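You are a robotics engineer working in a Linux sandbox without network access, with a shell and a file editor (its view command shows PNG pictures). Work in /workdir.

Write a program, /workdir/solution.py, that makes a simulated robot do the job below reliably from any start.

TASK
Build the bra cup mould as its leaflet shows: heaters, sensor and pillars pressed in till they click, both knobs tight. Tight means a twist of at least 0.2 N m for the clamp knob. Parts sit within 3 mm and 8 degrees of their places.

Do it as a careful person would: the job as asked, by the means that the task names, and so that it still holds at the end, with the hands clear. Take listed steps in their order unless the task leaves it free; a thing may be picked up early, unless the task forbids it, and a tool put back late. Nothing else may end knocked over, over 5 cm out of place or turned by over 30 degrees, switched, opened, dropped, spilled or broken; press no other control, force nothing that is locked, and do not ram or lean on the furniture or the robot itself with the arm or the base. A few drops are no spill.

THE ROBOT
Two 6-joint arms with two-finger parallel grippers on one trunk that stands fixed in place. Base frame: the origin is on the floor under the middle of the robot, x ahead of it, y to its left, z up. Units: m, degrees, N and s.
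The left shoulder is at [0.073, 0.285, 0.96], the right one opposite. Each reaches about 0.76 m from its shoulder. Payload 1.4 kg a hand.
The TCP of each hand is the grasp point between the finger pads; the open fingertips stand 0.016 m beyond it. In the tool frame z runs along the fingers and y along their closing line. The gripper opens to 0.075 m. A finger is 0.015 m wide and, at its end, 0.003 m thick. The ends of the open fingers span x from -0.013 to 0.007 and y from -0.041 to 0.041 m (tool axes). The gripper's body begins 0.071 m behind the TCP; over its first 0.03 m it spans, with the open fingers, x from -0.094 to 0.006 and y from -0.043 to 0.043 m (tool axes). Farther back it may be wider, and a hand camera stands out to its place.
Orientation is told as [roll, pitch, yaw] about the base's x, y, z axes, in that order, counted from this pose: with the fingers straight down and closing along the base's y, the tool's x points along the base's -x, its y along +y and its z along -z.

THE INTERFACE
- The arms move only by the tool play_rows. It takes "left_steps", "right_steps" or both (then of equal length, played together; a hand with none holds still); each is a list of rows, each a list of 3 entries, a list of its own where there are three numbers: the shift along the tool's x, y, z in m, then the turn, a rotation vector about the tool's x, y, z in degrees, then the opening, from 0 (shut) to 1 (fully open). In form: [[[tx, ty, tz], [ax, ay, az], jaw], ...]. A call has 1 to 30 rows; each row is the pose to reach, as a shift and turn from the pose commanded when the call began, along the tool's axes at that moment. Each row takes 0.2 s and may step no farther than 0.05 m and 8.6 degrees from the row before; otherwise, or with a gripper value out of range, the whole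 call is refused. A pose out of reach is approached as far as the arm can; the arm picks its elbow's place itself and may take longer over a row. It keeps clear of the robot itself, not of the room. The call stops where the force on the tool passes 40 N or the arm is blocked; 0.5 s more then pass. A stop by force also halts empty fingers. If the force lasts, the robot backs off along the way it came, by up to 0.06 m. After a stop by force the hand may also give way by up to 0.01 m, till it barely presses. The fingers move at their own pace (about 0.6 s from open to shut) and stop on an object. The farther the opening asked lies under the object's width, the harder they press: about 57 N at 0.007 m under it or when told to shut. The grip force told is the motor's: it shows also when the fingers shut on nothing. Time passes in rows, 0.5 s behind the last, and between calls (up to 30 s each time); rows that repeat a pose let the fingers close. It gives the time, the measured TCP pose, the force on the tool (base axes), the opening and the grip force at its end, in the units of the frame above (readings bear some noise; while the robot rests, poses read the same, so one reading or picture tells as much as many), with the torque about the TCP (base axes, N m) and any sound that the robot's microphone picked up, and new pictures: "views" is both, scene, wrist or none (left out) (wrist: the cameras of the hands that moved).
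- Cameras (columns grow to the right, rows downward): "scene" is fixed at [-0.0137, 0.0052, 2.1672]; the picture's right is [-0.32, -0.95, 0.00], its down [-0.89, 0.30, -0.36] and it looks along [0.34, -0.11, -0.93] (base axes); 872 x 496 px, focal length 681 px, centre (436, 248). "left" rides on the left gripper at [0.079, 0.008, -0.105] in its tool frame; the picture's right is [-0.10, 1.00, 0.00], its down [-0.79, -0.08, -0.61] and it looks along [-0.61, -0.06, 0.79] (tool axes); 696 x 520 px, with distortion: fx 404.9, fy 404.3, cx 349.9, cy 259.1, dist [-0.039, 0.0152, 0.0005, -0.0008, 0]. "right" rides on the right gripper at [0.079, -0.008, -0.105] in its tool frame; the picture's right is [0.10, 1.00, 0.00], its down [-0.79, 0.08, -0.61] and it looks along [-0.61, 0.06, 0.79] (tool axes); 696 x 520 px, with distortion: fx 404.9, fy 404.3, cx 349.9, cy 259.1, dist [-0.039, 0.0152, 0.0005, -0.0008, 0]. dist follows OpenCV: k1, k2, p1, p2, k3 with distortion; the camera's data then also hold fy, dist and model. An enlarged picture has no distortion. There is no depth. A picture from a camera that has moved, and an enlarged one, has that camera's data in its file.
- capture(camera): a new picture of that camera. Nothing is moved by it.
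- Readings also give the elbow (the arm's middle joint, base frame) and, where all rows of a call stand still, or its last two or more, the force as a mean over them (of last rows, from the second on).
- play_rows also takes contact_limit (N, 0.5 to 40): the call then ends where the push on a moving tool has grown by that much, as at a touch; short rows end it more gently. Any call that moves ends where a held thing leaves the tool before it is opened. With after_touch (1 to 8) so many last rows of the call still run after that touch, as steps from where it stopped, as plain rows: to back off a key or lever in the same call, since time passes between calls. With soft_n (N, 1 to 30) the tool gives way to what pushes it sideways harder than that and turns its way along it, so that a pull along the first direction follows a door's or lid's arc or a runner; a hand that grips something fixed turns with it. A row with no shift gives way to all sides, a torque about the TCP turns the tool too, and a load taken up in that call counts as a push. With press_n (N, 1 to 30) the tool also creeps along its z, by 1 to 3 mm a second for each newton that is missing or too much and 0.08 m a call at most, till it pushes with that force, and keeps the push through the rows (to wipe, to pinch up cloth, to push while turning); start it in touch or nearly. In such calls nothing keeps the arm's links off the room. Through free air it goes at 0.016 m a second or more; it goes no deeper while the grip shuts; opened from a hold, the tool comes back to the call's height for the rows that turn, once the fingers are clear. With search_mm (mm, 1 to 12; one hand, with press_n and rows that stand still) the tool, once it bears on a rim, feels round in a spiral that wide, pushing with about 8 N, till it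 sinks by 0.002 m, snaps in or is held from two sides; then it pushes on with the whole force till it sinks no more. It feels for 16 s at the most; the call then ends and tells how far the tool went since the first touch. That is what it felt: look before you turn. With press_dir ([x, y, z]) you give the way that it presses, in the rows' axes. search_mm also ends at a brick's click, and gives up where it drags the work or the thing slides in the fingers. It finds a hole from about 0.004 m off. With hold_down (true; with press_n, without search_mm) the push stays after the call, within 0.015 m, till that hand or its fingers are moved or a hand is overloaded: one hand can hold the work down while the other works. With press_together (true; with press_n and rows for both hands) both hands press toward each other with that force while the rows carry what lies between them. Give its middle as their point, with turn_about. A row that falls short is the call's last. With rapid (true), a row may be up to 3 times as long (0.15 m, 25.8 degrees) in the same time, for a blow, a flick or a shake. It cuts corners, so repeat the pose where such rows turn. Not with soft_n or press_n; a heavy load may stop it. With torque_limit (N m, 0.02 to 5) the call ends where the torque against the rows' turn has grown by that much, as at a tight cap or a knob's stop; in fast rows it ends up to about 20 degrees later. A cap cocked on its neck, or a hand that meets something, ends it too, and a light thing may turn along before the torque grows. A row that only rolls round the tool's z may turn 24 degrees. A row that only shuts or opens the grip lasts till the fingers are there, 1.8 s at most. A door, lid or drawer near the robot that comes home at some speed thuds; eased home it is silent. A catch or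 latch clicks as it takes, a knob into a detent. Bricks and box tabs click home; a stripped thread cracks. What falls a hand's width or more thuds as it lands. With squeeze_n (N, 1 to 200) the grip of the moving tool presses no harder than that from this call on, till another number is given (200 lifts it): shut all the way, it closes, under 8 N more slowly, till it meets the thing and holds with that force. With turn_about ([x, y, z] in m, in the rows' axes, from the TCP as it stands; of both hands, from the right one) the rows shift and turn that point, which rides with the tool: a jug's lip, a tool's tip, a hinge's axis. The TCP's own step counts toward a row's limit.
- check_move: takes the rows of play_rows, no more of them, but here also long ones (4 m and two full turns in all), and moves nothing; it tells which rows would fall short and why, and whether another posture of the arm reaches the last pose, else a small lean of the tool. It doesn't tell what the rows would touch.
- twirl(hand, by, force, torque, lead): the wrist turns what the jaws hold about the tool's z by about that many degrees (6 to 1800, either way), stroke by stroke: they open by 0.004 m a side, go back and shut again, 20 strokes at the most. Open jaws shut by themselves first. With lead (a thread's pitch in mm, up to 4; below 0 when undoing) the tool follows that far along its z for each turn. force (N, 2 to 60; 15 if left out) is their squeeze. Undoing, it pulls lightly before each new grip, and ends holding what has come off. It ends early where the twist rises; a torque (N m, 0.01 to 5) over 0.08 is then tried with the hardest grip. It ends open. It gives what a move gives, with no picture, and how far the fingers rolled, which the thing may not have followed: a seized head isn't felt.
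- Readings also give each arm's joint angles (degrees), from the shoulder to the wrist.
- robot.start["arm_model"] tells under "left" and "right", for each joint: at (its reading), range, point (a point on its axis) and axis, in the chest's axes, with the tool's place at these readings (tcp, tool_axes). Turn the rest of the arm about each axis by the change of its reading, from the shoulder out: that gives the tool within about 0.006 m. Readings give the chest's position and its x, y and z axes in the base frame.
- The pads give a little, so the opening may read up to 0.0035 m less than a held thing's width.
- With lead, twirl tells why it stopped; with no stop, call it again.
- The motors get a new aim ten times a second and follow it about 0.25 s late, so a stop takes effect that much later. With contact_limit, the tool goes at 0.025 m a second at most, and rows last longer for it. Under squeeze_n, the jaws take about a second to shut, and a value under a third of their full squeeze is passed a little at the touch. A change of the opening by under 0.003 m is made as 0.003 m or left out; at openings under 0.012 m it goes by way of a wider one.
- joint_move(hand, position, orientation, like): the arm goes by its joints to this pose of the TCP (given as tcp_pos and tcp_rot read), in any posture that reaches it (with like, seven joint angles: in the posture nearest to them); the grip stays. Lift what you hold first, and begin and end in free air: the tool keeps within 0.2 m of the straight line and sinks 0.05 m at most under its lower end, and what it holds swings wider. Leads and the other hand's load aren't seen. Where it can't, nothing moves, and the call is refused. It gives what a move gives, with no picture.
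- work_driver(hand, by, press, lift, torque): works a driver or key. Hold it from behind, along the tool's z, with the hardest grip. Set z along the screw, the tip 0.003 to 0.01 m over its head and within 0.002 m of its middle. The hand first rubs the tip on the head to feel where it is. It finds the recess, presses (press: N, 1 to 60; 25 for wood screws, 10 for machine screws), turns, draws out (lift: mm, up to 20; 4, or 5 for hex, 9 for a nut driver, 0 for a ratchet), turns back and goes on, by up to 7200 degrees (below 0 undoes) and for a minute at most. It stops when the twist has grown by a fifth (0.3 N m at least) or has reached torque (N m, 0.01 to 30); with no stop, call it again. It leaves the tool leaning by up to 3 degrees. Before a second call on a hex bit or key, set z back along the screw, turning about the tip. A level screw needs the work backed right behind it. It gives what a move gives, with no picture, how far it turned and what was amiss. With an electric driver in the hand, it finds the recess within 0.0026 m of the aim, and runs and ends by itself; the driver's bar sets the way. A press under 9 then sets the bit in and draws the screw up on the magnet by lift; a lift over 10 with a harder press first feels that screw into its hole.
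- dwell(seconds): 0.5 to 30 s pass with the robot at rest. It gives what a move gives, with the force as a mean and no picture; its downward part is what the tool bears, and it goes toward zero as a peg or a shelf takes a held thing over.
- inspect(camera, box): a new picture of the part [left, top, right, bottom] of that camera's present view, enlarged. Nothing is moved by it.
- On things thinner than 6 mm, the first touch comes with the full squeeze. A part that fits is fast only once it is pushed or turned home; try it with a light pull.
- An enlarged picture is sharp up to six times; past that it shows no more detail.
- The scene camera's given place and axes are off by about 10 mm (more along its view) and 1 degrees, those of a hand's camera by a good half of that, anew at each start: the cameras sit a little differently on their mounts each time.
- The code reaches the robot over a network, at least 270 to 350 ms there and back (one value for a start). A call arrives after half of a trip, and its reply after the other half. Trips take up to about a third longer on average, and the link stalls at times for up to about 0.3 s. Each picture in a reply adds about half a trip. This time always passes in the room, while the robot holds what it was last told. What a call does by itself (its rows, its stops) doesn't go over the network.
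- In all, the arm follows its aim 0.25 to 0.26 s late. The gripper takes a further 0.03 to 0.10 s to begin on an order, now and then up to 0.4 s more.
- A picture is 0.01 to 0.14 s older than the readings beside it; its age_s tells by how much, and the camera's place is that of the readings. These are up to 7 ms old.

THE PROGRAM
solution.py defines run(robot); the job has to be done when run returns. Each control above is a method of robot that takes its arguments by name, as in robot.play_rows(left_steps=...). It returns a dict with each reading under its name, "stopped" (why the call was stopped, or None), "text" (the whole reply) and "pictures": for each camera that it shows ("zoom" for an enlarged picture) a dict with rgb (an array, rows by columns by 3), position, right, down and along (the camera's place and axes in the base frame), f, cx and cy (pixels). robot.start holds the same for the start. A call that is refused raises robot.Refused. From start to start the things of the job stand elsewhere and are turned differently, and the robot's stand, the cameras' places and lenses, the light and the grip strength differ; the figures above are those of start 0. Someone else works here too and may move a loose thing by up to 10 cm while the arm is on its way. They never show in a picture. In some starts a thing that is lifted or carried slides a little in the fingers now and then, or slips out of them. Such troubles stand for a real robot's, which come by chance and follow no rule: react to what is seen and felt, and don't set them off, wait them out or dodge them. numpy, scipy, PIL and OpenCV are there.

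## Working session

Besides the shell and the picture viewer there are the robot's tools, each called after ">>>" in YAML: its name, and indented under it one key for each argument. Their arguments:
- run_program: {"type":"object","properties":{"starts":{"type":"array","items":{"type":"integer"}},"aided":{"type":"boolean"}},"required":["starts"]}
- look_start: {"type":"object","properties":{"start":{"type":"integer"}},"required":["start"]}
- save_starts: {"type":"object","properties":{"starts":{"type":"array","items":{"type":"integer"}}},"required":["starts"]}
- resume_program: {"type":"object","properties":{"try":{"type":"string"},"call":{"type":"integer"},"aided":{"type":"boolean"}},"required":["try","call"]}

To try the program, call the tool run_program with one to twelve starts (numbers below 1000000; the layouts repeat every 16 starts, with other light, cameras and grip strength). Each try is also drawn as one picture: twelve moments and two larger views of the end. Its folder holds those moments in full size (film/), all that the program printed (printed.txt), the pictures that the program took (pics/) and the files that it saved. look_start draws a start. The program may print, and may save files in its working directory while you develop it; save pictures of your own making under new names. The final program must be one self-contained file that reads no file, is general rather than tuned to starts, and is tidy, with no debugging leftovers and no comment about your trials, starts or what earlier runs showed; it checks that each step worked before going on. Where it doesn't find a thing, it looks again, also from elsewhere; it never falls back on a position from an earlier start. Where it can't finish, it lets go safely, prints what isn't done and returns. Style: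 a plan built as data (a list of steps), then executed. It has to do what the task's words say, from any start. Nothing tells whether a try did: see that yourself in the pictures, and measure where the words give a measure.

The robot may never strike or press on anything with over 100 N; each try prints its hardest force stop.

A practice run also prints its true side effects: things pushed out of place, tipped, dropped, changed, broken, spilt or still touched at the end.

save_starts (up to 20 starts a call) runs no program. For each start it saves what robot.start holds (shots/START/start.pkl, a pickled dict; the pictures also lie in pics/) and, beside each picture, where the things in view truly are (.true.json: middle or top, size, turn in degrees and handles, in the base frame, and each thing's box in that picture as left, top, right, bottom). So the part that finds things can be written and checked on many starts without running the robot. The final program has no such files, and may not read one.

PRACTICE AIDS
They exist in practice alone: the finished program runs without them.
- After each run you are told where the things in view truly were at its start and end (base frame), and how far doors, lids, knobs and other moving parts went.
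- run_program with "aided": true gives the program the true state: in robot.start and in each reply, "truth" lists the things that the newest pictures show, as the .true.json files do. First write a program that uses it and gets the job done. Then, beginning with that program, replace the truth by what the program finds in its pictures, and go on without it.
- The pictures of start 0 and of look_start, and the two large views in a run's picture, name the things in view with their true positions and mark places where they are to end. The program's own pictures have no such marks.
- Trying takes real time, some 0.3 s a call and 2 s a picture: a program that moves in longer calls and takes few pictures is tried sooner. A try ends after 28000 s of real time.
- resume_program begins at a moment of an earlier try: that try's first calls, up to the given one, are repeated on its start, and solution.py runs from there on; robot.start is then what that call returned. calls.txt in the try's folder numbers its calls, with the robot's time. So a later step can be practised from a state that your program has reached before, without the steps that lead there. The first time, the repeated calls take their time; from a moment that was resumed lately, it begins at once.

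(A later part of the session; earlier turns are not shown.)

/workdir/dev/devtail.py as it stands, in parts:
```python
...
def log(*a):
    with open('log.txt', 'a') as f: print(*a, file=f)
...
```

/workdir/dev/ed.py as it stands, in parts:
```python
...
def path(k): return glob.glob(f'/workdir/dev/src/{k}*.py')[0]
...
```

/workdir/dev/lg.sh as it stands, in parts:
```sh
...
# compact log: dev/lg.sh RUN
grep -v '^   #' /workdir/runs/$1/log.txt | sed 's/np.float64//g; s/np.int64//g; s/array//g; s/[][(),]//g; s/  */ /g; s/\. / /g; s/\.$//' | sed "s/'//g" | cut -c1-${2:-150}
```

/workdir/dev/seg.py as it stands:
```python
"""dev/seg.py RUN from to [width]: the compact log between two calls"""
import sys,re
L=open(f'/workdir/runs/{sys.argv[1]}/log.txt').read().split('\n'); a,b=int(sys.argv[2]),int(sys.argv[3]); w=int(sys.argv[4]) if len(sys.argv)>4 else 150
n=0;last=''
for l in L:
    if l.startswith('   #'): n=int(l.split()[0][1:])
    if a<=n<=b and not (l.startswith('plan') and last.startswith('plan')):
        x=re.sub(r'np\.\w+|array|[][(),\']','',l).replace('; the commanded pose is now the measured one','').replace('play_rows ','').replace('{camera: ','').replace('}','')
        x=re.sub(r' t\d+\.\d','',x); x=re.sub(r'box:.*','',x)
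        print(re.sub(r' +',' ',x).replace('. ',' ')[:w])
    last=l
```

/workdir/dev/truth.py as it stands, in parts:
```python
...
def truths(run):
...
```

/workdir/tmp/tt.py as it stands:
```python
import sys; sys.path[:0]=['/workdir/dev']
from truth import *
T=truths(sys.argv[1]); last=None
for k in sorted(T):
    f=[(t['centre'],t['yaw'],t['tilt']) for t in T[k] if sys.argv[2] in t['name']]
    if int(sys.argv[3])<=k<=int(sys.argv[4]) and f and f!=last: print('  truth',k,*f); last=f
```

View /workdir/runs/048_start20/film.png

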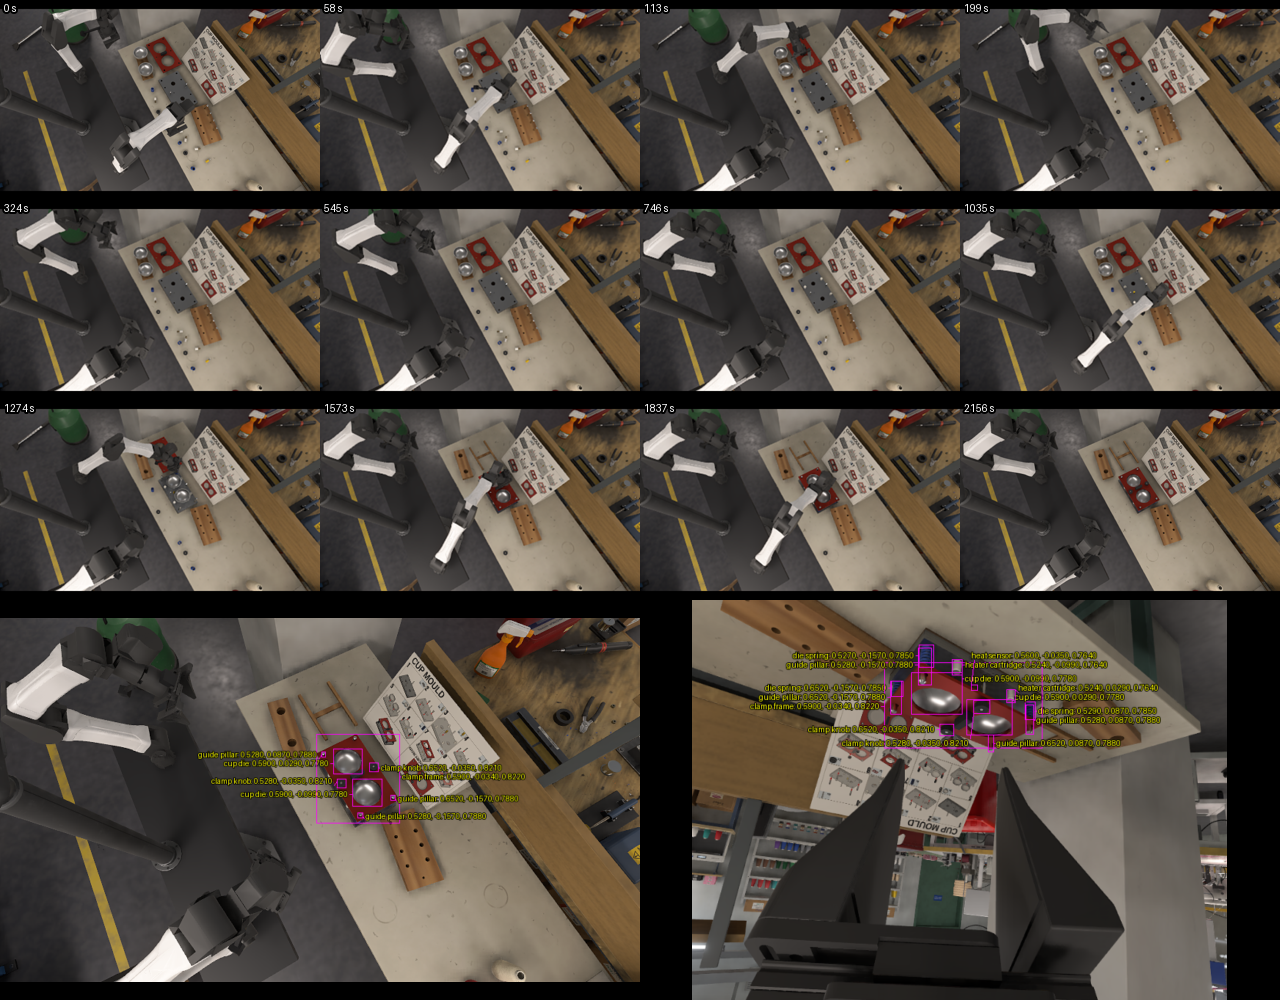

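```bash
cd /workdir; for s in 20 16 17; do echo == $s; grep -h '^stroke\|^knob\|^STEP fit knob\|^TROUBLE.*knob\|^put knob\|^sits knob\|^sits frame' runs/048_start$s/log.txt | awk '/^stroke/{n++; if ($7=="True" && $9<0.3 && $9>-0.3 && $8>0.024 && $8<0.03) {q++; next}} {if(q) printf("(%d quiet) ",q); q=0; print}' | cut -c1-140; done
```

```text
== 20
sits frame 0.75 358 [3.8 2.4 1. ] 0.4
sits frame 0.74 376 [-0.8  0.7  0.5] 0.2
STEP fit knob 1 of 2 622 cpu 130 wall 2671 MB 262 275
put knob height 2.0 heard 
sits knob 0.8 134 [0.7 0.7 0.8] 0.9
knob 0.61 2 7.5 8.7
(7 quiet) knob 0.62 2 7.6 7.2
(7 quiet) knob 0.66 2 6.1 6.3
(7 quiet) knob 0.65 2 5.2 5.2
(7 quiet) knob 0.67 2 4.1 4.2
(7 quiet) knob 0.74 2 3.1 3.0
(7 quiet) knob 0.58 2 1.9 2.0
(6 quiet) stroke 48 right 0 6 6 True 0.0256 0.38  [0.4 0.1 1.6 0.3 0.6 0.9]
knob 0.64 2 0.9 1.1
stroke 49 right 0 6 6 True 0.0252 0.59  [ 0.9 -0.4  2.1 -0.2  1.2  1.8]
stroke 50 right 1 4 4 True 0.0256 0.37  [ 2.7 -0.3  2.7 -0.7 -0.   1.8]
(2 quiet) stroke 53 right 0 6 6 True 0.0256 0.32  [ 1.  -0.6  1.1 -0.4  1.   1.9]
stroke 54 right 0 6 6 True 0.0256 0.43  [ 1.7 -1.1  0.1 -0.7  1.1  1.5]
stroke 55 right 1 4 4 True 0.0252 0.9  [ 3.4 -0.3  2.5 -0.7  0.4  3. ]
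knob 0.72 2 0.1 1.1
stroke 56 right 1 4 4 True 0.0252 0.66  [ 3.  -0.5  3.7 -0.6  0.1  3.1]
knob 0.67 2 1.0 1.2
STEP fit knob 2 of 2 785 cpu 148 wall 4341 MB 262 275
put knob height -0.1 heard 
sits knob 0.93 129 [ 1.7  0.7 -1.5] 1.3
knob 0.68 2 7.5 8.0
(7 quiet) knob 0.66 2 4.5 4.7
(7 quiet) knob 0.58 2 1.3 1.1
(2 quiet) stroke 16 right 0 19 19 True 0.0256 0.59  [ 3.2 -3.6 -1.  -0.4  1.3  2.4]
stroke 17 right 8 11 11 True 0.0256 0.46  [ 2.6 -0.3  2.  -0.3 -0.7  2.7]
stroke 18 right 8 11 11 True 0.0256 0.51  [ 1.5 -1.6  0.3 -0.2 -0.3  2.8]
knob 0.71 2 0.0 0.7
== 16
sits frame 0.87 330 [ 0.1 -0.3  1.7] 0.3
STEP fit knob 1 of 2 637 cpu 166 wall 2883 MB 251 343
put knob height 0.3 heard 
sits knob 0.93 133 [ 1.4  0.8 -1.9] 1.3
knob 0.7 2 7.5 8.1
(7 quiet) knob 0.76 2 4.6 4.4
(7 quiet) knob 0.63 2 0.9 1.0
(1 quiet) stroke 15 right 0 19 19 False 0.0 -0.02  [ 14.3 -12.    4.2  -2.4  -3.2  -0.8]
TROUBLE 701 fit knob 1 of 2 : the fingers have lost the knob @ fit_part>tighten
sits knob 0.92 148 [-0.2 -1.5 -1.9] 1.4
knob 0.73 2 0.5 0.6
stroke 0 right 8 10 11 True 0.0256 0.64  [ 0.3 -0.3  0.5 -0.6 -0.2 -3.5]
stroke 1 right 8 10 11 True 0.0256 0.61  [ 1.1 -0.1 -1.  -0.5 -0.2 -3.4]
knob 0.83 2 0.5 0.5
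STEP fit knob 2 of 2 719 cpu 179 wall 4046 MB 251 343
put knob height 1.5 heard 
sits knob 0.9 101 [-1.3  0.1 -6.7] 0.4
knob 0.8 2 7.5 7.7
(7 quiet) knob 0.73 2 4.2 3.8
(7 quiet) knob 0.72 2 0.3 -0.0
(1 quiet) stroke 15 right 0 18 19 False 0.0248 -0.15  [-2.   1.3 -0.8 -0.7  1.3  3.6]
stroke 16 right 8 10 11 True 0.0259 0.62  [ 0.3 -0.   0.3 -1.2 -0.5 -3.5]
stroke 17 right 8 10 11 True 0.0259 0.52  [-0.1 -0.2 -0.9 -1.2 -0.1 -3.1]
knob 0.73 2 0.0 0.2
== 17
sits frame 0.87 409 [-0.3  0.1  0.1] 0.4
STEP fit knob 1 of 2 581 cpu 133 wall 2594 MB 245 290
put knob height 0.9 heard 
sits knob 0.78 128 [0.7 1.  0.6] 0.7
knob 0.7 2 7.5 7.7
(7 quiet) knob 0.73 2 5.7 5.9
(7 quiet) knob 0.7 2 3.9 3.9
(7 quiet) knob 0.72 2 1.9 2.1
(5 quiet) stroke 26 left 0 11 11 True 0.0257 0.43  [-0.1  0.4  0.  -0.2  0.7  1.7]
stroke 27 left 4 7 7 True 0.0252 0.52  [ 2.  -2.1  5.6 -0.6 -0.5  2.7]
knob 0.74 2 0.3 0.4
stroke 28 left 4 7 7 True 0.0247 0.56  [ 2.4 -2.5  1.5 -1.  -0.4  2.8]
knob 0.71 2 0.3 0.4
STEP fit knob 2 of 2 684 cpu 145 wall 3666 MB 247 290
put knob height 1.4 heard 
sits knob 0.89 102 [-1.5  0.1 -4.6] 0.8
knob 0.78 2 7.5 8.2
(7 quiet) knob 0.7 2 4.7 4.8
(7 quiet) knob 0.74 2 1.3 1.4
(1 quiet) stroke 15 left 0 19 19 True 0.0255 0.62  [-0.5 -0.  -1.6  0.4  0.8  3.5]
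stroke 16 left 8 11 11 True 0.0255 0.33  [-0.2 -0.2 -0.5  0.2  0.5  2.4]
stroke 17 left 0 14 19 False 0.0 0.03  [  9.4 -13.1   1.9  -2.5  -2.3  -2.4]
TROUBLE 753 fit knob 2 of 2 : the fingers have lost the knob @ fit_part>tighten
sits knob 0.91 121 [ 0.1 -1.9 -2.1] 1.6
knob 0.74 2 0.3 0.7
stroke 0 left 8 11 11 True 0.0257 0.41  [ 0.1 -2.8  0.1 -0.4  0.1  2.4]
stroke 1 left 8 11 11 True 0.0257 0.39  [-0.5 -2.   0.7 -0.3  0.3  2.9]
stroke 2 left 0 10 19 False 0.0 0.03  [ 18.7 -10.    4.6  -2.4  -4.4   0.4]
TROUBLE 768 fit knob 2 of 2 : the fingers have lost the knob @ fit_part>tighten
sits knob 0.95 127 [ 0.8 -2.3 -2.2] 1.8
knob 0.69 2 0.5 0.7
stroke 0 left 8 11 11 True 0.0257 0.32  [ 1.5 -2.2  0.5 -0.5 -0.3  2.2]
stroke 1 left 0 14 19 False 0.0 -0.03  [ 12.3 -15.8   4.4  -3.6  -2.8  -0.8]
TROUBLE 781 fit knob 2 of 2 : the fingers have lost the knob @ fit_part>tighten
sits knob 0.89 119 [ 0.1 -1.8 -2.3] 1.7
knob 0.65 2 0.6 0.7
stroke 0 right 8 11 11 True 0.0257 0.53  [ 1.   0.8 -1.7 -0.6 -0.2  3.4]
stroke 1 right 8 11 11 True 0.0257 0.56  [ 1.2  1.  -1.4 -0.5 -0.4  3.6]
knob 0.71 2 0.6 0.5
```

```bash
cd /workdir; cat dev/truth.py; python3 tmp/tt.py 048_start20 knob 700 790 | cut -c1-200; python3 dev/seg.py 048_start20 754 790 170 | grep -v '^host\|^watch'; python3 tmp/tt.py 048_start17 knob 730 810 | cut -c1-200;
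```

```text
import pickle,glob,os
def truths(run):
    out={}
    f=f'/workdir/runs/{run}/truth.pkl'
    if not os.path.exists(f): return out
    with open(f,'rb') as h:
        for _ in range(100000):
            try: n,t=pickle.load(h)
            except Exception: break
            out[n]=t
    return out
 #754 r n8 p0.6448 -0.0306 0.8355 F-5.6 -3.8 2.1 w0.0252 g59.0 
stroke 45 right 0 6 6 True 0.0252 0.08 0.6 0.3 1.5 0.2 0 -0.2
 #755 r n9 p0.6487 -0.0383 0.8356 F-1.3 -0.6 0.8 w0.044 g0.0 
 #756 r n9 p0.6445 -0.0303 0.8353 F0.6 0.4 0.2 w0.0248 g59.0 
stroke 46 right 0 6 6 True 0.0248 0.03 0.2 0.6 1.3 0 0.2 0.3
 #757 r n9 p0.6504 -0.0384 0.8377 F-3.0 -0.3 0.9 w0.0436 g0.0 
 #758 r n8 p0.6459 -0.0304 0.8371 F-4.3 -3.9 1.3 w0.0256 g59.0 
stroke 47 right 0 6 6 True 0.0256 0.09 1.8 -0.1 3.1 0.3 -0 -0.5
 #759 r n9 p0.6492 -0.0383 0.836 F0.7 0.1 -0.1 w0.0436 g0.1 
 #760 r n9 p0.6445 -0.0304 0.835 F-6.3 -5.1 2.2 w0.0256 g58.8 
stroke 48 right 0 6 6 True 0.0256 0.38 0.4 0.1 1.6 0.3 0.6 0.9
 #761 capture right
 #762 inspect left 
knob 0.64 2 0.9 1.1
 #763 r n9 p0.6486 -0.0372 0.8369 F-1.5 -0.9 -0.6 w0.0436 g0.1 
 #764 r n8 p0.6452 -0.0303 0.8363 F-5.8 -5.3 3.3 w0.0252 g58.9 
stroke 49 right 0 6 6 True 0.0252 0.59 0.9 -0.4 2.1 -0.2 1.2 1.8
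 #765 r n8 p0.649 -0.0364 0.8381 F3.5 1.8 -1.0 w0.0444 g0.1 
 #766 r n8 p0.6469 -0.0319 0.8362 F-1.4 -2.2 1.2 w0.0256 g58.9 
stroke 50 right 1 4 4 True 0.0256 0.37 2.7 -0.3 2.7 -0.7 -0 1.8
 #767 r n8 p0.6493 -0.0372 0.835 F-1.6 -0.8 0.1 w0.0436 g0.1 
 #768 r n8 p0.6459 -0.0306 0.8346 F-2.5 -3.9 2.0 w0.0256 g59.2 
stroke 51 right 0 6 6 True 0.0256 0.29 1.8 -0.9 0.1 -0.7 0.6 1.3
 #769 r n9 p0.6484 -0.0373 0.834 F-1.2 0.4 0.9 w0.0444 g0.0 
 #770 r n8 p0.6442 -0.03 0.8339 F3.0 0.7 2.2 w0.0256 g59.6 
stroke 52 right 0 6 6 True 0.0256 0.23 0.2 -0.2 0.2 -0.1 1.2 1.1
 #771 r n9 p0.6496 -0.0383 0.8347 F-1.6 -0.2 0.2 w0.0444 g0.1 
 #772 r n8 p0.6451 -0.0304 0.8344 F0.3 -1.5 0.0 w0.0256 g59.6 
stroke 53 right 0 6 6 True 0.0256 0.32 1 -0.6 1.1 -0.4 1 1.9
 #773 r n9 p0.6483 -0.0372 0.8342 F-3.6 -0.4 0.0 w0.0436 g0.0 
 #774 r n8 p0.6457 -0.0306 0.8342 F-3.8 -4.6 2.1 w0.0256 g58.8 
stroke 54 right 0 6 6 True 0.0256 0.43 1.7 -1.1 0.1 -0.7 1.1 1.5
 #775 r n8 p0.649 -0.0368 0.8373 F2.9 1.4 -0.5 w0.0436 g0.0 
 #776 r n8 p0.6474 -0.0316 0.8352 F-2.8 -5.1 1.5 w0.0252 g58.8 
stroke 55 right 1 4 4 True 0.0252 0.9 3.4 -0.3 2.5 -0.7 0.4 3 
 #777 capture right
 #778 inspect left 
knob 0.72 2 0.1 1.1
 #779 r n7 p0.6495 -0.0366 0.8384 F2.6 0.5 -1.0 w0.0444 g0.1 
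 #780 r n8 p0.6474 -0.0319 0.837 F-0.6 -2.8 0.8 w0.0252 g59.0 
stroke 56 right 1 4 4 True 0.0252 0.66 3 -0.5 3.7 -0.6 0.1 3.1
 #781 capture right
 #782 inspect left 
knob 0.67 2 1.0 1.2
 #783 r n2 p0.6482 -0.0321 0.8383 F-0.5 -0.2 0.2 w0.0252 g59.0 
 #784 r n1 p0.6491 -0.032 0.8401 F-0.6 -1.3 0.4 w0.044 g0.1 
 #785 r n5 p0.6508 -0.0329 0.8908 F-3.5 -0.9 -0.8 w0.044 g0.2 
CHECKPOINT 785
STEP fit knob 2 of 2 785 cpu 148 wall 4341 MB 262 275
plan knob 3.0 2 0r4:0.1 1r4:0.5
 #786 r n27 p0.4067 -0.4175 0.8326 F1.1 0.3 0.2 w0.0752 g0.1 
 #787 capture right
recheck knob 0.93 0.93 113 1.0 2.9 2.3 -3 -0.2 0.4 2.2
 #788 r n6 p0.4109 -0.4239 0.8159 F0.6 -0.4 -0.4 w0.044 g0.1 
 #789 capture right
recheck knob 0.91 0.92 130 1.0 -0.4 0.1 -2.8 -0.5 0.9 2.3
 #790 r n3 p0.4192 -0.4158 0.7816 F0.3 -0.9 1.0 w0.044 g0.0 
```

```bash
cd /workdir; python3 - <<'EOF'
import sys; sys.path[:0]=['/workdir/dev']
from truth import *
T=truths('048_start20'); print(len(T), sorted(T)[-12:]); k=sorted(T)[-1]; print(k, [t for t in T[k] if 'knob' in t['name']][:2])
EOF
ls runs/048_start20 | grep -v '^p[0-9]\|^aim\|^cp' | head -20; grep -c . runs/048_start20/calls.txt; tail -5 runs/048_start20/printed.txt; ls runs/048_start20/pics | tail -5
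```

```text
178 [789, 798, 799, 810, 812, 813, 829, 830, 845, 846, 857, 858]
858 []
calls.txt
film
film.png
log.txt
pics
printed.txt
solution.py
truth.pkl
862
END 862 cpu 159 MB 275
909_zoom.png
920_right.json
920_right.png
921_zoom.json
921_zoom.png
```

```bash
cd /workdir; python3 - <<'EOF'
import sys; sys.path[:0]=['/workdir/dev']
from truth import *
for run in ('048_start20','048_start17','048_start16','048_start21'):
    T=truths(run); n=0
    for k in sorted(T):
        f=[(t['name'],t['centre'],t.get('yaw'),t.get('tilt')) for t in T[k] if 'knob' in t['name']]
        if f and k>600 and n<14: print(run,k,f); n+=1
    print(run, set(t['name'] for k in T for t in T[k]))
EOF
```

```text
048_start20 {'clamp knob', 'heat sensor', 'guide pillar', 'die spring', 'clamp frame', 'heater cartridge', 'cup die'}
048_start17 {'heat sensor', 'guide pillar', 'die spring', 'clamp frame', 'heater cartridge', 'cup die'}
048_start16 {'clamp knob', 'heat sensor', 'guide pillar', 'die spring', 'clamp frame', 'heater cartridge', 'cup die'}
048_start21 606 [('clamp knob', [0.552, -0.185, 0.825], -75.0, 0)]
048_start21 607 [('clamp knob', [0.552, -0.185, 0.825], -75.0, 0)]
048_start21 622 [('clamp knob', [0.552, -0.185, 0.822], 15.0, 0)]
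048_start21 623 [('clamp knob', [0.552, -0.185, 0.822], 15.0, 0)]
048_start21 635 [('clamp knob', [0.552, -0.185, 0.821], 137.0, 0)]
048_start21 638 [('clamp knob', [0.552, -0.185, 0.821], 137.0, 0)]
048_start21 639 [('clamp knob', [0.552, -0.185, 0.821], 137.0, 0)]
048_start21 645 [('clamp knob', [0.552, -0.185, 0.821], 136.0, 0)]
048_start21 646 [('clamp knob', [0.552, -0.185, 0.821], 136.0, 0)]
048_start21 652 [('clamp knob', [0.552, -0.185, 0.821], 136.0, 0)]
048_start21 654 [('clamp knob', [0.552, -0.185, 0.821], 136.0, 0)]
048_start21 658 [('clamp knob', [0.552, -0.185, 0.821], 136.0, 0)]
048_start21 660 [('clamp knob', [0.552, -0.185, 0.821], 136.0, 0)]
048_start21 663 [('clamp knob', [0.552, -0.185, 0.821], 136.0, 0)]
048_start21 {'clamp knob', 'heat sensor', 'guide pillar', 'die spring', 'clamp frame', 'heater cartridge', 'cup die'}
```

```bash
cd /workdir; python3 - <<'EOF'
import re,glob,numpy as np
free=[];tight=[]
for r in sorted(glob.glob('runs/048_start*/log.txt')):
    seq=[];out=[]
    for l in open(r):
        if l.startswith('STEP fit knob') or l.startswith('STEP take'):
            if seq: out.append(seq)
            seq=[]
        if l.startswith('stroke'):
            p=l.replace('[',' ').replace(']',' ').split(); seq.append((p[6]=='True',float(p[7]),float(p[8]),float(p[-1]),int(p[5])-int(p[3]),p[2][0]))
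    for seq in out:
        k=next(i for i,s in enumerate(seq) if not s[0] or s[2]>0.25)
        free+=[s[2:4] for s in seq[:max(k-1,0)]]
        print(r[5:16],k,'n',seq[0][4]+1,' '.join(f"{s[5]}{'L' if s[4]>3 else 's'}{'' if s[0] else '!'}{'x' if s[1]<.01 else ''}:{s[2]:.2f}/{s[3]:.1f}" for s in seq[max(k-1,0):]))
free=np.array(free); print(len(free),np.percentile(free,[0,1,50,99,100],axis=0).T)
EOF
```

```text
048_start16 15 n 20 rL:0.16/0.5 rL!x:-0.02/-0.8 rs:0.64/-3.5 rs:0.61/-3.4
048_start16 15 n 20 rL:0.09/0.8 rL!:-0.15/3.6 rs:0.62/-3.5 rs:0.52/-3.1
048_start17 26 n 12 lL:0.06/0.1 lL:0.43/1.7 ls:0.52/2.7 ls:0.56/2.8
048_start17 15 n 20 lL:0.00/-0.2 lL:0.62/3.5 ls:0.33/2.4 lL!x:0.03/-2.4 ls:0.41/2.4 ls:0.39/2.9 lL!x:0.03/0.4 ls:0.32/2.2 lL!x:-0.03/-0.8 rs:0.53/3.4 rs:0.56/3.6
048_start18 24 n 13 rL:0.06/0.9 rL:0.69/2.7 rs:0.38/2.4 rL:0.89/-3.7 rs:0.76/-3.5 rs:0.71/-3.7
048_start18 15 n 20 rL:0.05/0.6 rL:0.38/2.4 rL!x:-0.03/-3.3 rs:0.43/2.4 rs:0.44/2.4
048_start20 48 n 7 rL:0.09/-0.5 rL:0.38/0.9 rL:0.59/1.8 rs:0.37/1.8 rL:0.29/1.3 rL:0.23/1.1 rL:0.32/1.9 rL:0.43/1.5 rs:0.90/3.0 rs:0.66/3.1
048_start20 16 n 20 rL:0.19/0.4 rL:0.59/2.4 rs:0.46/2.7 rs:0.51/2.8
048_start21 15 n 20 rL:0.04/0.4 rL:0.67/-3.7 rs:0.16/1.2 rL!x:0.03/-0.6 rs:0.51/3.2 rs:0.50/3.4
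048_start21 15 n 20 rL:0.13/0.9 rL:0.53/3.5 rs:0.28/2.3 rL!x:0.05/2.0 rs:0.26/1.8 rL:0.67/2.9 rs:0.63/3.3 rs:0.64/3.4
048_start27 18 n 17 lL:0.13/0.7 lL:0.98/-3.3 ls:0.47/2.7 ls:0.53/2.4
048_start27 0 n 20 lL!:0.01/-1.6 ls:0.02/2.0 lL:0.06/2.1 lL!:-0.06/0.1 ls:0.04/1.3 lL:0.04/2.1 lL:0.10/2.6 lL:0.05/2.2 lL:0.05/2.3 lL:0.07/2.2 lL:0.05/1.8 lL:0.10/2.4 lL:0.04/2.3 lL:0.09/1.6 lL:0.04/2.6 lL:0.09/2.3 lL:0.05/2.0 lL:0.28/3.4 lL!:-0.10/-1.8 ls:0.46/-3.5 ls:0.62/-2.2
048_start28 16 n 20 rL:0.19/1.0 rL!x:0.06/2.5 rs:0.65/2.6 rs:0.60/2.4
048_start28 15 n 20 rL:0.09/0.2 rL!:-0.13/-0.1 rs:0.62/-2.3 rs:0.68/-2.0
240 [[-0.03   -0.02    0.05    0.1161  0.14  ]
 [-0.7    -0.6     0.2     0.861   0.9   ]]
```

```bash
cd /workdir; grep -n 'TROUBLE\|^STEP\|^survey\|^stray' runs/048_start30/log.txt | cut -c1-700 | sed 's/np.float64//g; s/array//g; s/  */ /g'; python3 dev/seg.py 048_start30 135 165 150; python3 tmp/tt.py 048_start30 knob 0 330 | cut -c1-160
```

```text
1:STEP find the plate 0 cpu 1 wall 0 MB 101 101
73:STEP find the parts 52 cpu 10 wall 221 MB 207 215
162:survey 17 [('plate', 0.0, ([605., -38., 761.])), ('rack', (2.13), ([ 597., -406., 757.])), ('pillar', 0.0, ([ 697., -442., 781.])), ('pillar', 0.0, ([ 647., -442., 781.])), ('pillar', 0.0, ([ 597., -441., 782.])), ('pillar', 0.0, ([ 547., -441., 783.])), ('frame', (3.51), ([667., 275., 754.])), ('die', (3.78), ([410., 147., 771.])), ('die', (3.74), ([501., 415., 769.])), ('die rack', (3.18), ([473., 245., 758.])), ('spring', (1.24), ([446., -53., 763.])), ('spring', (1.62), ([ 434., -289., 763.])), ('spring', (1.95), ([ 427., -478., 763.]
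164:STEP fetch the parts that lie out of the way 120 cpu 70 wall 734 MB 226 252
165:stray knob [ 601. -103. 771.]
180:TROUBLE 129 fetch the parts that lie out of the way : the fingers missed the knob @ fetch_strays>move_aside>move>carry>seize
192:stray knob [ 601. -105. 771.]
206:TROUBLE 146 fetch the parts that lie out of the way : the fingers missed the knob @ fetch_strays>move_aside>move>carry>seize
218:stray knob [ 604. -108. 771.]
231:TROUBLE 163 fetch the parts that lie out of the way : the fingers missed the knob @ fetch_strays>move_aside>move>carry>seize
277:stray knob [ 606. -109. 771.]
286:TROUBLE 210 fetch the parts that lie out of the way : the knob is not where it was @ fetch_strays>move_aside>move>carry>approach
295:stray knob [ 602. -103. 771.]
307:TROUBLE 223 fetch the parts that lie out of the way : the fingers missed the knob @ fetch_strays>move_aside>move>carry>seize
319:stray knob [ 599. -108. 771.]
340:TROUBLE 244 fetch the parts that lie out of the way : the fingers missed the knob @ fetch_strays>move_aside>move>carry>seize
352:stray knob [ 601. -105. 771.]
365:TROUBLE 260 fetch the parts that lie out of the way : the fingers missed the knob @ fetch_strays>move_aside>move>carry>seize
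377:stray knob [600. 24. 771.]
392:TROUBLE 279 fetch the parts that lie out of the way : the fingers missed the knob @ fetch_strays>move_aside>move>carry>seize
394:STEP fit heater 1 of 4 279 cpu 152 wall 1344 MB 206 252
505:TROUBLE 346 fit heater 1 of 4 : the heater is not home @ fit_part
533:TROUBLE 362 fit heater 1 of 4 : the left arm was stopped: out of reach @ fit_part>press_home>line>follow>send
536:TROUBLE 364 fit heater 1 of 4 : the left arm was stopped: stopped in row 1 (left hand): the arm was blocked; the commanded pose is now the measured one @ recover>free_hands>withdraw>grip>send
540:STEP fit heater 2 of 4 366 cpu 164 wall 1696 MB 202 252
662:TROUBLE 443 fit heater 2 of 4 : the heater does not find its seat @ fit_part>move>carry>put>insert
769:TROUBLE 510 fit heater 2 of 4 : the heater does not find its seat @ fit_part>move>carry>put>insert
901:TROUBLE 593 fit heater 2 of 4 : the heater does not find its seat @ fit_part>move>carry>put>insert
1004:TROUBLE 656 fit heater 2 of 4 : the heater does not find its seat @ fit_part>move>carry>put>insert
1108:TROUBLE 720 fit heater 2 of 4 : the heater does not find its seat @ fit_part>move>carry>put>insert
1219:TROUBLE 786 fit heater 2 of 4 : the heater does not find its seat @ fit_part>move>carry>put>insert
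1351:TROUBLE 867 fit heater 2 of 4 : the heater does not find its seat @ fit_part>move>carry>put>insert
1458:TROUBLE 931 fit heater 2 of 4 : the heater does not find its seat @ fit_part>move>carry>put>insert
1565:TROUBLE 995 fit heater 2 of 4 : the heater does not find its seat @ fit_part>move>carry>put>insert
1667:TROUBLE 1056 fit heater 2 of 4 : the heater can not be brought to its place as it is held @ fit_part>move>carry>put>insert>bring>suit
 #135 r n11 p0.575 -0.1224 0.9311 F2.4 1.8 0.1 w0.0746 g0.1 
 #136 capture right
 #137 r n5 p0.5547 -0.1135 0.845 F-0.8 0.6 1.1 w0.0746 g0.0 
 #138 capture right
recheck knob 0.64 0.64 110 1.0 0.1 1.6 -0.7 -0.1 0.1 2.2
sift knob 1.11 True 601 -105 771.
stray knob 601 -105 771.
plan knob 4.5 46 0r5:1.6 1r5:0.2
 #139 r n19 p0.5437 -0.1321 0.8644 F-1.9 -0.4 -0.1 w0.0746 g0.1 
 #140 capture right
recheck knob 0.52 0.52 110 0.96 -8.1 -2.8 -1.4 -0.3 0.6 0.2
plan knob 4.5 54 0r5:1.6 1r5:0.2
 #141 r n8 p0.5515 -0.115 0.8236 F4.5 1.8 -0.5 w0.0435 g0.0 
 #142 capture right
recheck knob 0.45 0.76 93 0.88 -2.2 0.4 -5.1 -0.5 1.1 -1.8
 #143 r n2 p0.5626 -0.1096 0.7996 F-4.0 -1.4 0.3 w0.0435 g0.0 
 #144 r n5 p0.5744 -0.1071 0.7779 F-2.5 -0.4 0.4 w0.0435 g0.1 
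 #145 r n1 p0.5753 -0.1098 0.7786 F1.6 0.1 -0.1 w0.0435 g0.1 
seize knob right miss -0.6 0.2 -1.4 -0.1 -0.1 0 tilt 30
 #146 r n1 p0.5768 -0.11 0.7789 F-0.3 0.2 0.5 w0.0 g44.0 
TROUBLE 146 fetch the parts that lie out of the way : the fingers missed the knob @ fetch_strays>move_aside>move>carry>seize
 #147 r n1 p0.5768 -0.1101 0.7788 F-3.3 0.1 0.2 w0.0 g44.4 
 #148 r n1 p0.5765 -0.1098 0.7789 F-1.1 -0.1 -0.6 w0.0438 g0.0 
 #149 r n5 p0.5494 -0.1122 0.8256 F2.8 0.8 -0.3 w0.0438 g0.1 
 #150 r n20 p0.5063 -0.2635 0.9532 F0.4 0.3 -0.6 w0.0746 g0.0 
 #151 capture right
 #152 r n8 p0.5952 -0.1211 0.9831 F-4.4 -2.8 -1.9 w0.0746 g0.0 
 #153 capture right
 #154 r n6 p0.5653 -0.1146 0.8523 F-0.2 -0.3 0.8 w0.0746 g0.0 
 #155 capture right
recheck knob 0.65 0.65 97 1.0 -0.7 -0.4 -0.4 -0 0.1 83.5
sift knob 1.12 True 604 -108 771.
stray knob 604 -108 771.
plan knob 4.7 46 0r6:1.7 1r6:0.3
 #156 r n12 p0.5466 -0.1195 0.8543 F-2.3 -1.1 0.0 w0.0746 g0.0 
 #157 capture right
recheck knob 0.43 0.43 109 1.0 -2 1.9 0.4 -0.1 0 0 
 #158 r n14 p0.5554 -0.1209 0.8203 F1.3 1.3 0.7 w0.0438 g0.0 
 #159 capture right
recheck knob 0.26 0.27 130 0.75 1.2 2.3 -2.7 0.2 -0.1 2.2
 #160 r n3 p0.5733 -0.1131 0.7963 F-1.7 -0.4 0.0 w0.0438 g0.0 
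 #161 r n5 p0.5833 -0.1067 0.7743 F-1.5 -1.1 0.5 w0.0438 g0.1 
 #162 r n1 p0.5877 -0.1055 0.7757 F-2.4 -0.8 1.5 w0.0438 g0.2 
seize knob right miss -1 -2.7 0.6 0.2 -0.1 0.2 tilt 36
 #163 r n1 p0.5878 -0.1053 0.7759 F-0.5 -1.0 0.4 w0.0 g41.9 
TROUBLE 163 fetch the parts that lie out of the way : the fingers missed the knob @ fetch_strays>move_aside>move>carry>seize
 #164 r n1 p0.5894 -0.1063 0.7776 F1.8 0.7 -1.4 w0.0 g42.1 
 #165 r n1 p0.589 -0.105 0.7774 F-0.4 -0.9 -0.7 w0.0435 g0.0 
  truth 6 ([0.473, 0.029, 0.747], -167.0, 0)
  truth 14 ([0.473, 0.029, 0.747], -167.0, 0) ([0.469, -0.418, 0.747], -115.0, 0)
  truth 17 ([0.473, 0.029, 0.747], -167.0, 0)
  truth 69 ([0.473, 0.029, 0.747], -167.0, 0) ([0.469, -0.418, 0.747], -115.0, 0)
  truth 71 ([0.473, 0.029, 0.747], -167.0, 0)
  truth 197 ([0.473, 0.029, 0.747], -167.0, 0) ([0.469, -0.418, 0.747], -115.0, 0)
  truth 200 ([0.473, 0.029, 0.747], -167.0, 0)
```

```bash
cd /workdir; sed -n 73,162p runs/048_start30/log.txt | grep -v '^   #' | cut -c1-130 | sed 's/np.float64//g; s/array//g; s/  */ /g'; sed -n 162p runs/048_start30/log.txt | sed 's/np.float64//g; s/array//g; s/  */ /g' | cut -c480-; cat dev/v.py dev/off.py; python3 dev/v.py 048_start30 0.6 69 71 197 200
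```

```text
STEP find the parts 52 cpu 10 wall 221 MB 207 215
sift rack 2.13 True [ 597. -406. 757.]
sift frame 3.51 True [667. 275. 754.]
sift die 3.78 True [410. 147. 771.]
sift die 3.74 True [501. 415. 769.]
sift die rack 3.18 True [473. 245. 758.]
sift spring 1.95 True [ 427. -478. 763.]
sift spring 1.62 True [ 434. -289. 763.]
recheck spring 0.74 0.74 114 1.0 [ 0.6 -0.6 -0.9 -0.1 -0.6 2.3]
sift spring 1.42 True [ 774. -322. 763.]
recheck spring 0.74 0.69 19 1.0 [ -2.5 -15.9 -10.3 -80. -61.5 80.1]
sift spring 1.24 True [446. -53. 763.]
sift knob 2.46 True [489. 28. 750.]
recheck knob 0.66 0.66 92 1.0 [ 3.6 4. -0.8 -0.1 -0. 2.2]
sift knob 1.0 True [ 601. -103. 771.]
sift sensor 2.16 True [ 544. -319. 746.]
sift heater 2.46 True [ 528. -553. 748.]
sift heater 2.09 True [ 504. -315. 748.]
sift heater 1.99 True [ 477. -190. 748.]
recheck heater 0.9 0.9 89 1.0 [ 1.2 3.8 0.7 -0.1 -0.2 -6.3]
sift heater 1.12 True [ 424. -145. 748.]
survey 17 [('plate', 0.0, ([605., -38., 761.])), ('rack', (2.13), ([ 597., -406., 757.])), ('pillar', 0.0, ar
([ 434., -289., 763.])), ('spring', (1.95), ([ 427., -478., 763.])), ('spring', (1.42), ([ 774., -322., 763.])), ('knob', (2.46), ([489., 28., 750.])), ('knob', (1.0), ([ 601., -103., 771.])), ('sensor', (2.16), ([ 544., -319., 746.])), ('heater', (2.46), ([ 528., -553., 748.])), ('heater', (2.09), ([ 504., -315., 748.])), ('heater', (1.99), ([ 477., -190., 748.])), ('heater', (1.12), ([ 424., -145., 748.]))]
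import sys; sys.path[:0]=['/workdir/dev']
from off import *
run=sys.argv[1]
sheet([(n,P(run,int(n)).rgb) for n in sys.argv[3:]],3,scale=float(sys.argv[2]))
import sys,glob; sys.path[:0]=['/workdir','/workdir/dev']
import solution; from pic import *
solution.log=lambda *a:None
def load(run,n=None):
    fs=sorted(glob.glob(f'/workdir/runs/{run}/cp*.pkl'),key=lambda f:int(f.split('/cp')[-1][:-4]))
    return upgrade(undump(f'/workdir/runs/{run}/'+(f'cp{n}.pkl' if isinstance(n,int) else n) if n else fs[-1]))
def sides(run): return {int(l.split()[0][1:]):l.split("'")[3] for l in open(f'/workdir/runs/{run}/log.txt') if ' capture ' in l}
def P(run,n): return unkeep(f'/workdir/runs/{run}/p{n}.pic')
def marked(p,items,others=None):
    im=p.rgb.copy()
    for shape,T in items:
        pts,px,n,sg=shape.trace(p,T,others)
        if len(px)<2: continue
        gap,st=p.edges(px,n,sg,2.0)
        for v,g,s in zip(px,gap,st): cv2.circle(im,tuple(int(x) for x in v*8),9,(0,255,0) if abs(g)<1 and s>0.6*EDGE else (255,0,255),-1,cv2.LINE_AA,3)
    return im
```

View /workdir/tmp/m.png

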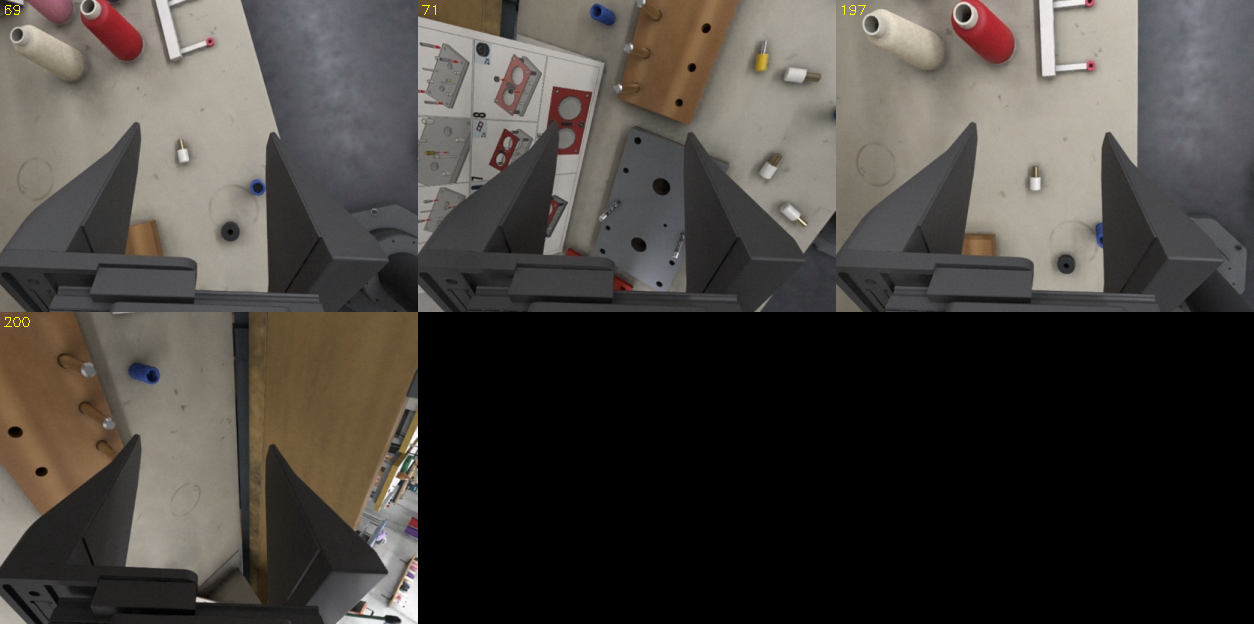

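```bash
cd /workdir; cat dev/det4.py; sed -n 140,328p dev/src/20_picture.py
```

```text
"""offline survey on a run's stored pictures"""
import sys; sys.path[:0]=['/workdir/dev']
from world import *
def survey_pictures(run):
    L=open(f'/workdir/runs/{run}/log.txt').read().split('\n'); a=next(i for i,l in enumerate(L) if l.startswith('CHECKPOINT'))
    b=next(i for i,l in enumerate(L) if i>a and l.startswith(('survey','sift')))
    return int(L[a].split()[1]),[(int(l.split()[0][1:]),l.split("'")[3]) for l in L[a:b] if ' capture ' in l]
for run in sys.argv[1:]:
    n,ps=survey_pictures(run); B=load(run,n); s=int(run.split('start')[1]); pics=[]; t0=time.time()
    for k,side in ps:
        arm=B.arms[side=='left']; p=P(run,k); p.table_tone=arm.table_tone; pics.append(p)
        shown=B.sight(p,p.eye,p.place[:3,:3]); B.note_table(p,arm,(shown>0)&~B.solids().hide(B.spots+.01*Z,p.eye))
    W=B.mould.pose@inverse(flat(LAY[s%16]['plate'],PLATE_TOP)); truth=[Thing(k,W@T) for k,T in LAY[s%16]['things']]
    out=f'{run} {len(pics)}p bare {np.mean(B.bare>0):.2f}:'
    for kind in (RACK, FRAME, DIE, DIE_RACK, SPRING, KNOB, SENSOR, HEATER):
        for p in pics: B.detect(p,kind)
        tr=[t for t in truth if t.kind is kind]; found=sorted(B.loose(kind),key=lambda t:-t.merit); hit=0
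        out+=f' {kind.name[:5]}'
        for t in found:
            d=min([np.linalg.norm(t.middle-u.middle) for u in tr],default=9); hit+=d<.012
            out+=f' {t.merit:.1f}'+('' if d<.012 else f'G' if d>.03 else f'?{d*1000:.0f}')
            if d>=.03: B.things.remove(t)
            t.sure=True
        out+=' MISS'*(len(tr)-hit)
        if kind is RACK and found: B.things+=[Thing(PILLAR,q.pose,host=found[0],sure=True) for q in B.seats(found[0],PILLAR)]
    print(out,f'{time.time()-t0:.0f}s',rss(),'MB',flush=True)
    Of a shadow only the outer edge shows.
    """
    solids: Solids
    rings: list = field(default_factory=list)
    cones: list = field(default_factory=list)
    lines: list = field(default_factory=list)
    shadow: bool = False

    def plus(self, other, at):
        """This shape with another one standing at a point."""
        x, y, z = at
        return Shape(self.solids + other.solids.at(shift(*at)),
                     self.rings + [np.add(ring, (x, y, z, 0, 0, 0)) for ring in other.rings],
                     self.cones + [np.add(cone, (x, y, z, 0, z, 0)) for cone in other.cones],
                     self.lines + [np.add(line, at) for line in other.lines])

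    def outline(self, T, eye, spacing):
        """Points, tangents and contrast signs of the lines at pose T, hidden ones too."""
        eye = apply(inverse(T), eye[None])[0]
        parts = []

        def add_line(a, b):
            count = min(max(int(np.linalg.norm(b - a) / spacing), 2), 40)
            along = (np.arange(count)[:, None] + 0.5) / count
            parts.append((a + (b - a) * along, np.tile(unit(b - a), (count, 1)), np.zeros(count)))

        for x, y, z, radius, sign, bevel in self.rings:
            count = min(max(int(2 * np.pi * radius / spacing), 12), 96)
            angle = np.arange(count)[:, None] * 2 * np.pi / count
            out = np.cos(angle) * X + np.sin(angle) * Y
            if self.shadow:
                out = out[(out @ (eye - [x, y, z]) > radius) != ((eye[2] > z) == (z > self.solids.poses[0, 2, 3]))]
            aside = np.abs(out @ (eye - [x, y, z]) - radius)[:, None]
            share = aside / (aside + abs(eye[2] - z) + 1e-9)
            parts.append(([x, y, z] + (radius - share * abs(bevel)) * out - (1 - share) * bevel * Z, np.cross(Z, out),
                          np.full(len(out), sign * np.sign(eye[2] - z))))
        for x, y, z0, r0, z1, r1 in self.cones:
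            cosine = (r0 + (eye[2] - z0) * (r1 - r0) / (z1 - z0)) / max(np.hypot(eye[0] - x, eye[1] - y), 1e-6)
            if abs(cosine) < 0.9:
                for sense in (-1, 1):
                    angle = np.arctan2(eye[1] - y, eye[0] - x) + sense * np.arccos(cosine)
                    out = np.array([np.cos(angle), np.sin(angle), 0])
                    add_line([x, y, z0] + r0 * out, [x, y, z1] + r1 * out)
        for a, b in self.lines:
            add_line(np.array(a, float), np.array(b, float))
        points, tangents, signs = (np.concatenate(column) for column in zip(*parts))
        return apply(T, points), tangents @ T[:3, :3].T, signs

    def trace(self, picture, T, others=None):
        """The visible outline at pose T: world points, pixels, normals and signs."""
        points, tangents, signs = self.outline(T, picture.eye, 3 * picture.pixel_size(T[:3, 3]))
        pixels = picture.project(points)
        run = picture.project(points + 0.1 * MM * tangents) - pixels
        normals = unit(run)[:, ::-1] * [-1, 1]
        seen = picture.sees(pixels) & (np.hypot(*run.T) * ((points - picture.eye) @ picture.place[:3, 2]) > 0.032 * MM * picture.f)
        seen[seen] = ~self.solids.at(T).hide(points[seen], picture.eye)
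        seen[seen] = ~(picture.screen + (others or Solids())).hide(points[seen], picture.eye, -0.9 * MM)
        return points[seen], pixels[seen], normals[seen], signs[seen]


@dataclass
class Fit:
    """A fitted pose, the share of the visible outline that lies on edges, and its size.

    colour is the share of a part's painted patch that shows its colour, where enough of that is in view.
    """
    pose: np.ndarray
    support: float
    count: int
    colour: float = np.nan

    @property
    def merit(self):
        return self.support ** 2 * self.count ** 0.25


def freedom(shifts, turns, axes=np.eye(3)):
    """Twists by which a pose may be expected to be off, along and about these axes."""
    twists = np.zeros((6, 6))
    twists[:3, :3], twists[3:, 3:] = axes * np.multiply(shifts, MM), axes * np.multiply(turns, DEG)
    return twists


def fit_outline(pictures, shape, start, twists, reach, others=None, play=0.0):
    """Move a shape along the twists till its outline lies on the pictures' edges; each picture may be off by its play."""
    slides = np.eye(6 + 2 * len(pictures))[6:].reshape(len(pictures), 2, -1)
    twists = np.pad(twists, ((0, 0), (0, 2 * len(pictures))))
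    amounts, T, found = np.zeros(twists.shape[1]), start, Fit(start, 0.0, 0)
    for share in (1.0, 0.6, 0.3, 0.1, 0.0):
        rows, gaps, strengths, widths, bearings = [], [], [], [], []
        for picture, slide, slack in zip(pictures, slides, np.broadcast_to(play, len(pictures))):
            points, pixels, normals, signs = shape.trace(picture, T, others)
            if len(points) < 4:
                continue
            pixel = picture.pixel_size(T[:3, 3])
            width, slide = max(2.0, share * reach / pixel), slide * slack / pixel
            gap, strength = picture.edges(pixels + slide @ amounts, normals, signs, width)
            local = (points - picture.eye) @ picture.place[:3, :3]
            pull = np.c_[normals, -np.sum(normals * local[:, :2], 1) / local[:, 2]] * picture.f / local[:, 2:]
            pull = pull @ picture.place[:3, :3].T
            rows.append(np.c_[pull, np.cross(points - T[:3, 3], pull)] @ twists + normals @ slide)
            gaps.append(gap), strengths.append(strength), widths.append(np.full(len(gap), width))
            bearings.append(np.arctan2(normals[:, 1], normals[:, 0]) % np.pi // (np.pi / 6))
        if not rows:
            return found
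        rows, gaps, strengths, widths, bearings = map(np.concatenate, (rows, gaps, strengths, widths, bearings))
        trust = np.clip(strengths / (3 * EDGE), 0, 1) ** 2
        step = np.zeros_like(amounts)
        for tightness in (1.0, 0.5, 0.3, 0.3):
            weight = trust / (1 + ((gaps - rows @ step) / (tightness * widths)) ** 2) ** 2 / (0.4 * widths) ** 2
            step = np.linalg.solve(rows.T * weight @ rows + np.eye(len(step)), rows.T * weight @ gaps - amounts)
        amounts = amounts + step
        T = moved(start, twists @ amounts)
        rarity = 1 / (np.sum(bearings[:, None] == bearings, 1) + 0.15 * len(gaps))
        found = Fit(T, np.average((strengths > 0.6 * EDGE) & (np.abs(gaps - rows @ step) < 1.0), weights=rarity), len(gaps))
    return found


def outline_scores(picture, shape, poses, offsets, slack):
    """How well a shape's outline meets the picture's edges, for each pose and each shift of it."""
    pixel = picture.pixel_size(poses[0][:3, 3])
    maps = edge_maps(picture, int(np.clip(round(slack / pixel), 1, 10)))
    (rows, columns), axes = picture.clear.shape, picture.place[:3, :3]
    shifts = np.float32(offsets @ axes).T[:, :, None]
    scores = []
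    for T in poses:
        points, tangents, _ = shape.outline(T, picture.eye, max(4 * pixel, 2 * slack))
        run = picture.project(points + 0.1 * MM * tangents) - picture.project(points)
        directions = np.round(np.arctan2(run[:, 1], run[:, 0]) / (np.pi / 8)).astype(np.int32) % 8
        x, y, z = np.float32((points - picture.eye) @ axes).T[:, None] + shifts
        scale = float(picture.f) / np.maximum(z, 0.01)
        u = np.clip(x * scale + float(picture.centre[0] + 0.5), 0, columns - 1).astype(np.int32)
        v = np.clip(y * scale + float(picture.centre[1] + 0.5), 0, rows - 1).astype(np.int32)
        at = v * columns + u
        scores.append(maps.take(at + directions * rows * columns).sum(1) / (picture.clear.take(at).sum(1) + 0.3 * len(points)))
    return np.array(scores) / 100


def search_outline(pictures, shape, poses, offsets, slack, count):
    """The few shifted poses at which a shape's outline best meets the pictures' edges."""
    scores = sum(outline_scores(picture, shape, poses, offsets, slack) for picture in pictures)
    return [(scores[k].max(), shift(*offsets[scores[k].argmax()]) @ poses[k]) for k in np.argsort(-scores.max(1))[:count]]


def dark_holes(picture, height):
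    """Middles (as complex numbers) and diameters of the round dark spots on a level plane."""
    grey = cv2.GaussianBlur(picture.rgb.max(2), (0, 0), 0.7)
    middles, sizes = [], []
    for level in np.geomspace(14, 130, 9):
        for contour in cv2.findContours((grey < level).astype(np.uint8), cv2.RETR_LIST, cv2.CHAIN_APPROX_NONE)[0]:
            if not 10 <= len(contour) <= 500 or cv2.contourArea(contour, True) > 0:
                continue
            rim = (picture.on_level(contour[:, 0].astype(float), height)[:, :2] / MM).astype(np.float32)
            (x, y), (short, long), _ = cv2.fitEllipse(rim)
            if 3 < short and long < min(40, 1.5 * short) and cv2.contourArea(rim) > 0.72 * short * long:
                middle = complex(x, y) * MM
                size = (short + long) / 2 * MM + picture.pixel_size(np.array([x * MM, y * MM, height]))
                twins = [k for k, m in enumerate(middles) if abs(m - middle) < 3 * MM]
                if twins:
                    middles[twins[0]], sizes[twins[0]] = middle, size
                else:
                    middles.append(middle), sizes.append(size)
    return np.array(middles), np.array(sizes)


def match_holes(picture, pattern, height, slack, near=None):
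    """Find a pattern of (x, y, radius) holes: the pose, and the pixels of the matched holes."""
    seen, sizes = dark_holes(picture, height)
    if len(seen) < 4:
        return None, {}
    model = pattern[:, 0] + 1j * pattern[:, 1]
    alike = np.abs(np.log(sizes[:, None] / 2 / pattern[:, 2])) < 0.35
    spot, hole = np.nonzero(alike)
    a, b = np.triu_indices(len(spot), 1)
    a, b = a[hole[a] != hole[b]], b[hole[a] != hole[b]]
    turn = (seen[spot[a]] - seen[spot[b]]) / (model[hole[a]] - model[hole[b]])
    origin = seen[spot[a]] - turn * model[hole[a]]
    keep = np.abs(np.abs(turn) - 1) < slack
    if near is not None:
        keep &= (np.abs(origin - complex(*near[:2, 3])) < 0.09) & (np.abs(turn - complex(*near[:2, 0])) < 0.35)
    if not keep.any():
        return None, {}
    turn, origin = turn[keep], origin[keep]
    gaps = np.abs((turn[:, None] * model + origin[:, None])[:, None] - seen[:, None]) + ~alike
    tolerance = 2 * MM + 0.05 * slack
    best = (np.maximum(0, 1 - (gaps.min(1) / tolerance) ** 2).sum(1) + 0.2 * turn.real).argmax()
    pixels = picture.project(np.c_[seen.real, seen.imag, np.full(len(seen), height)])
    matched = {k: pixels[gap.argmin()] for k, gap in enumerate(gaps[best].T) if gap.min() < tolerance}
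    return shift(origin[best].real, origin[best].imag, height) @ rot("z", np.angle(turn[best])), matched
```

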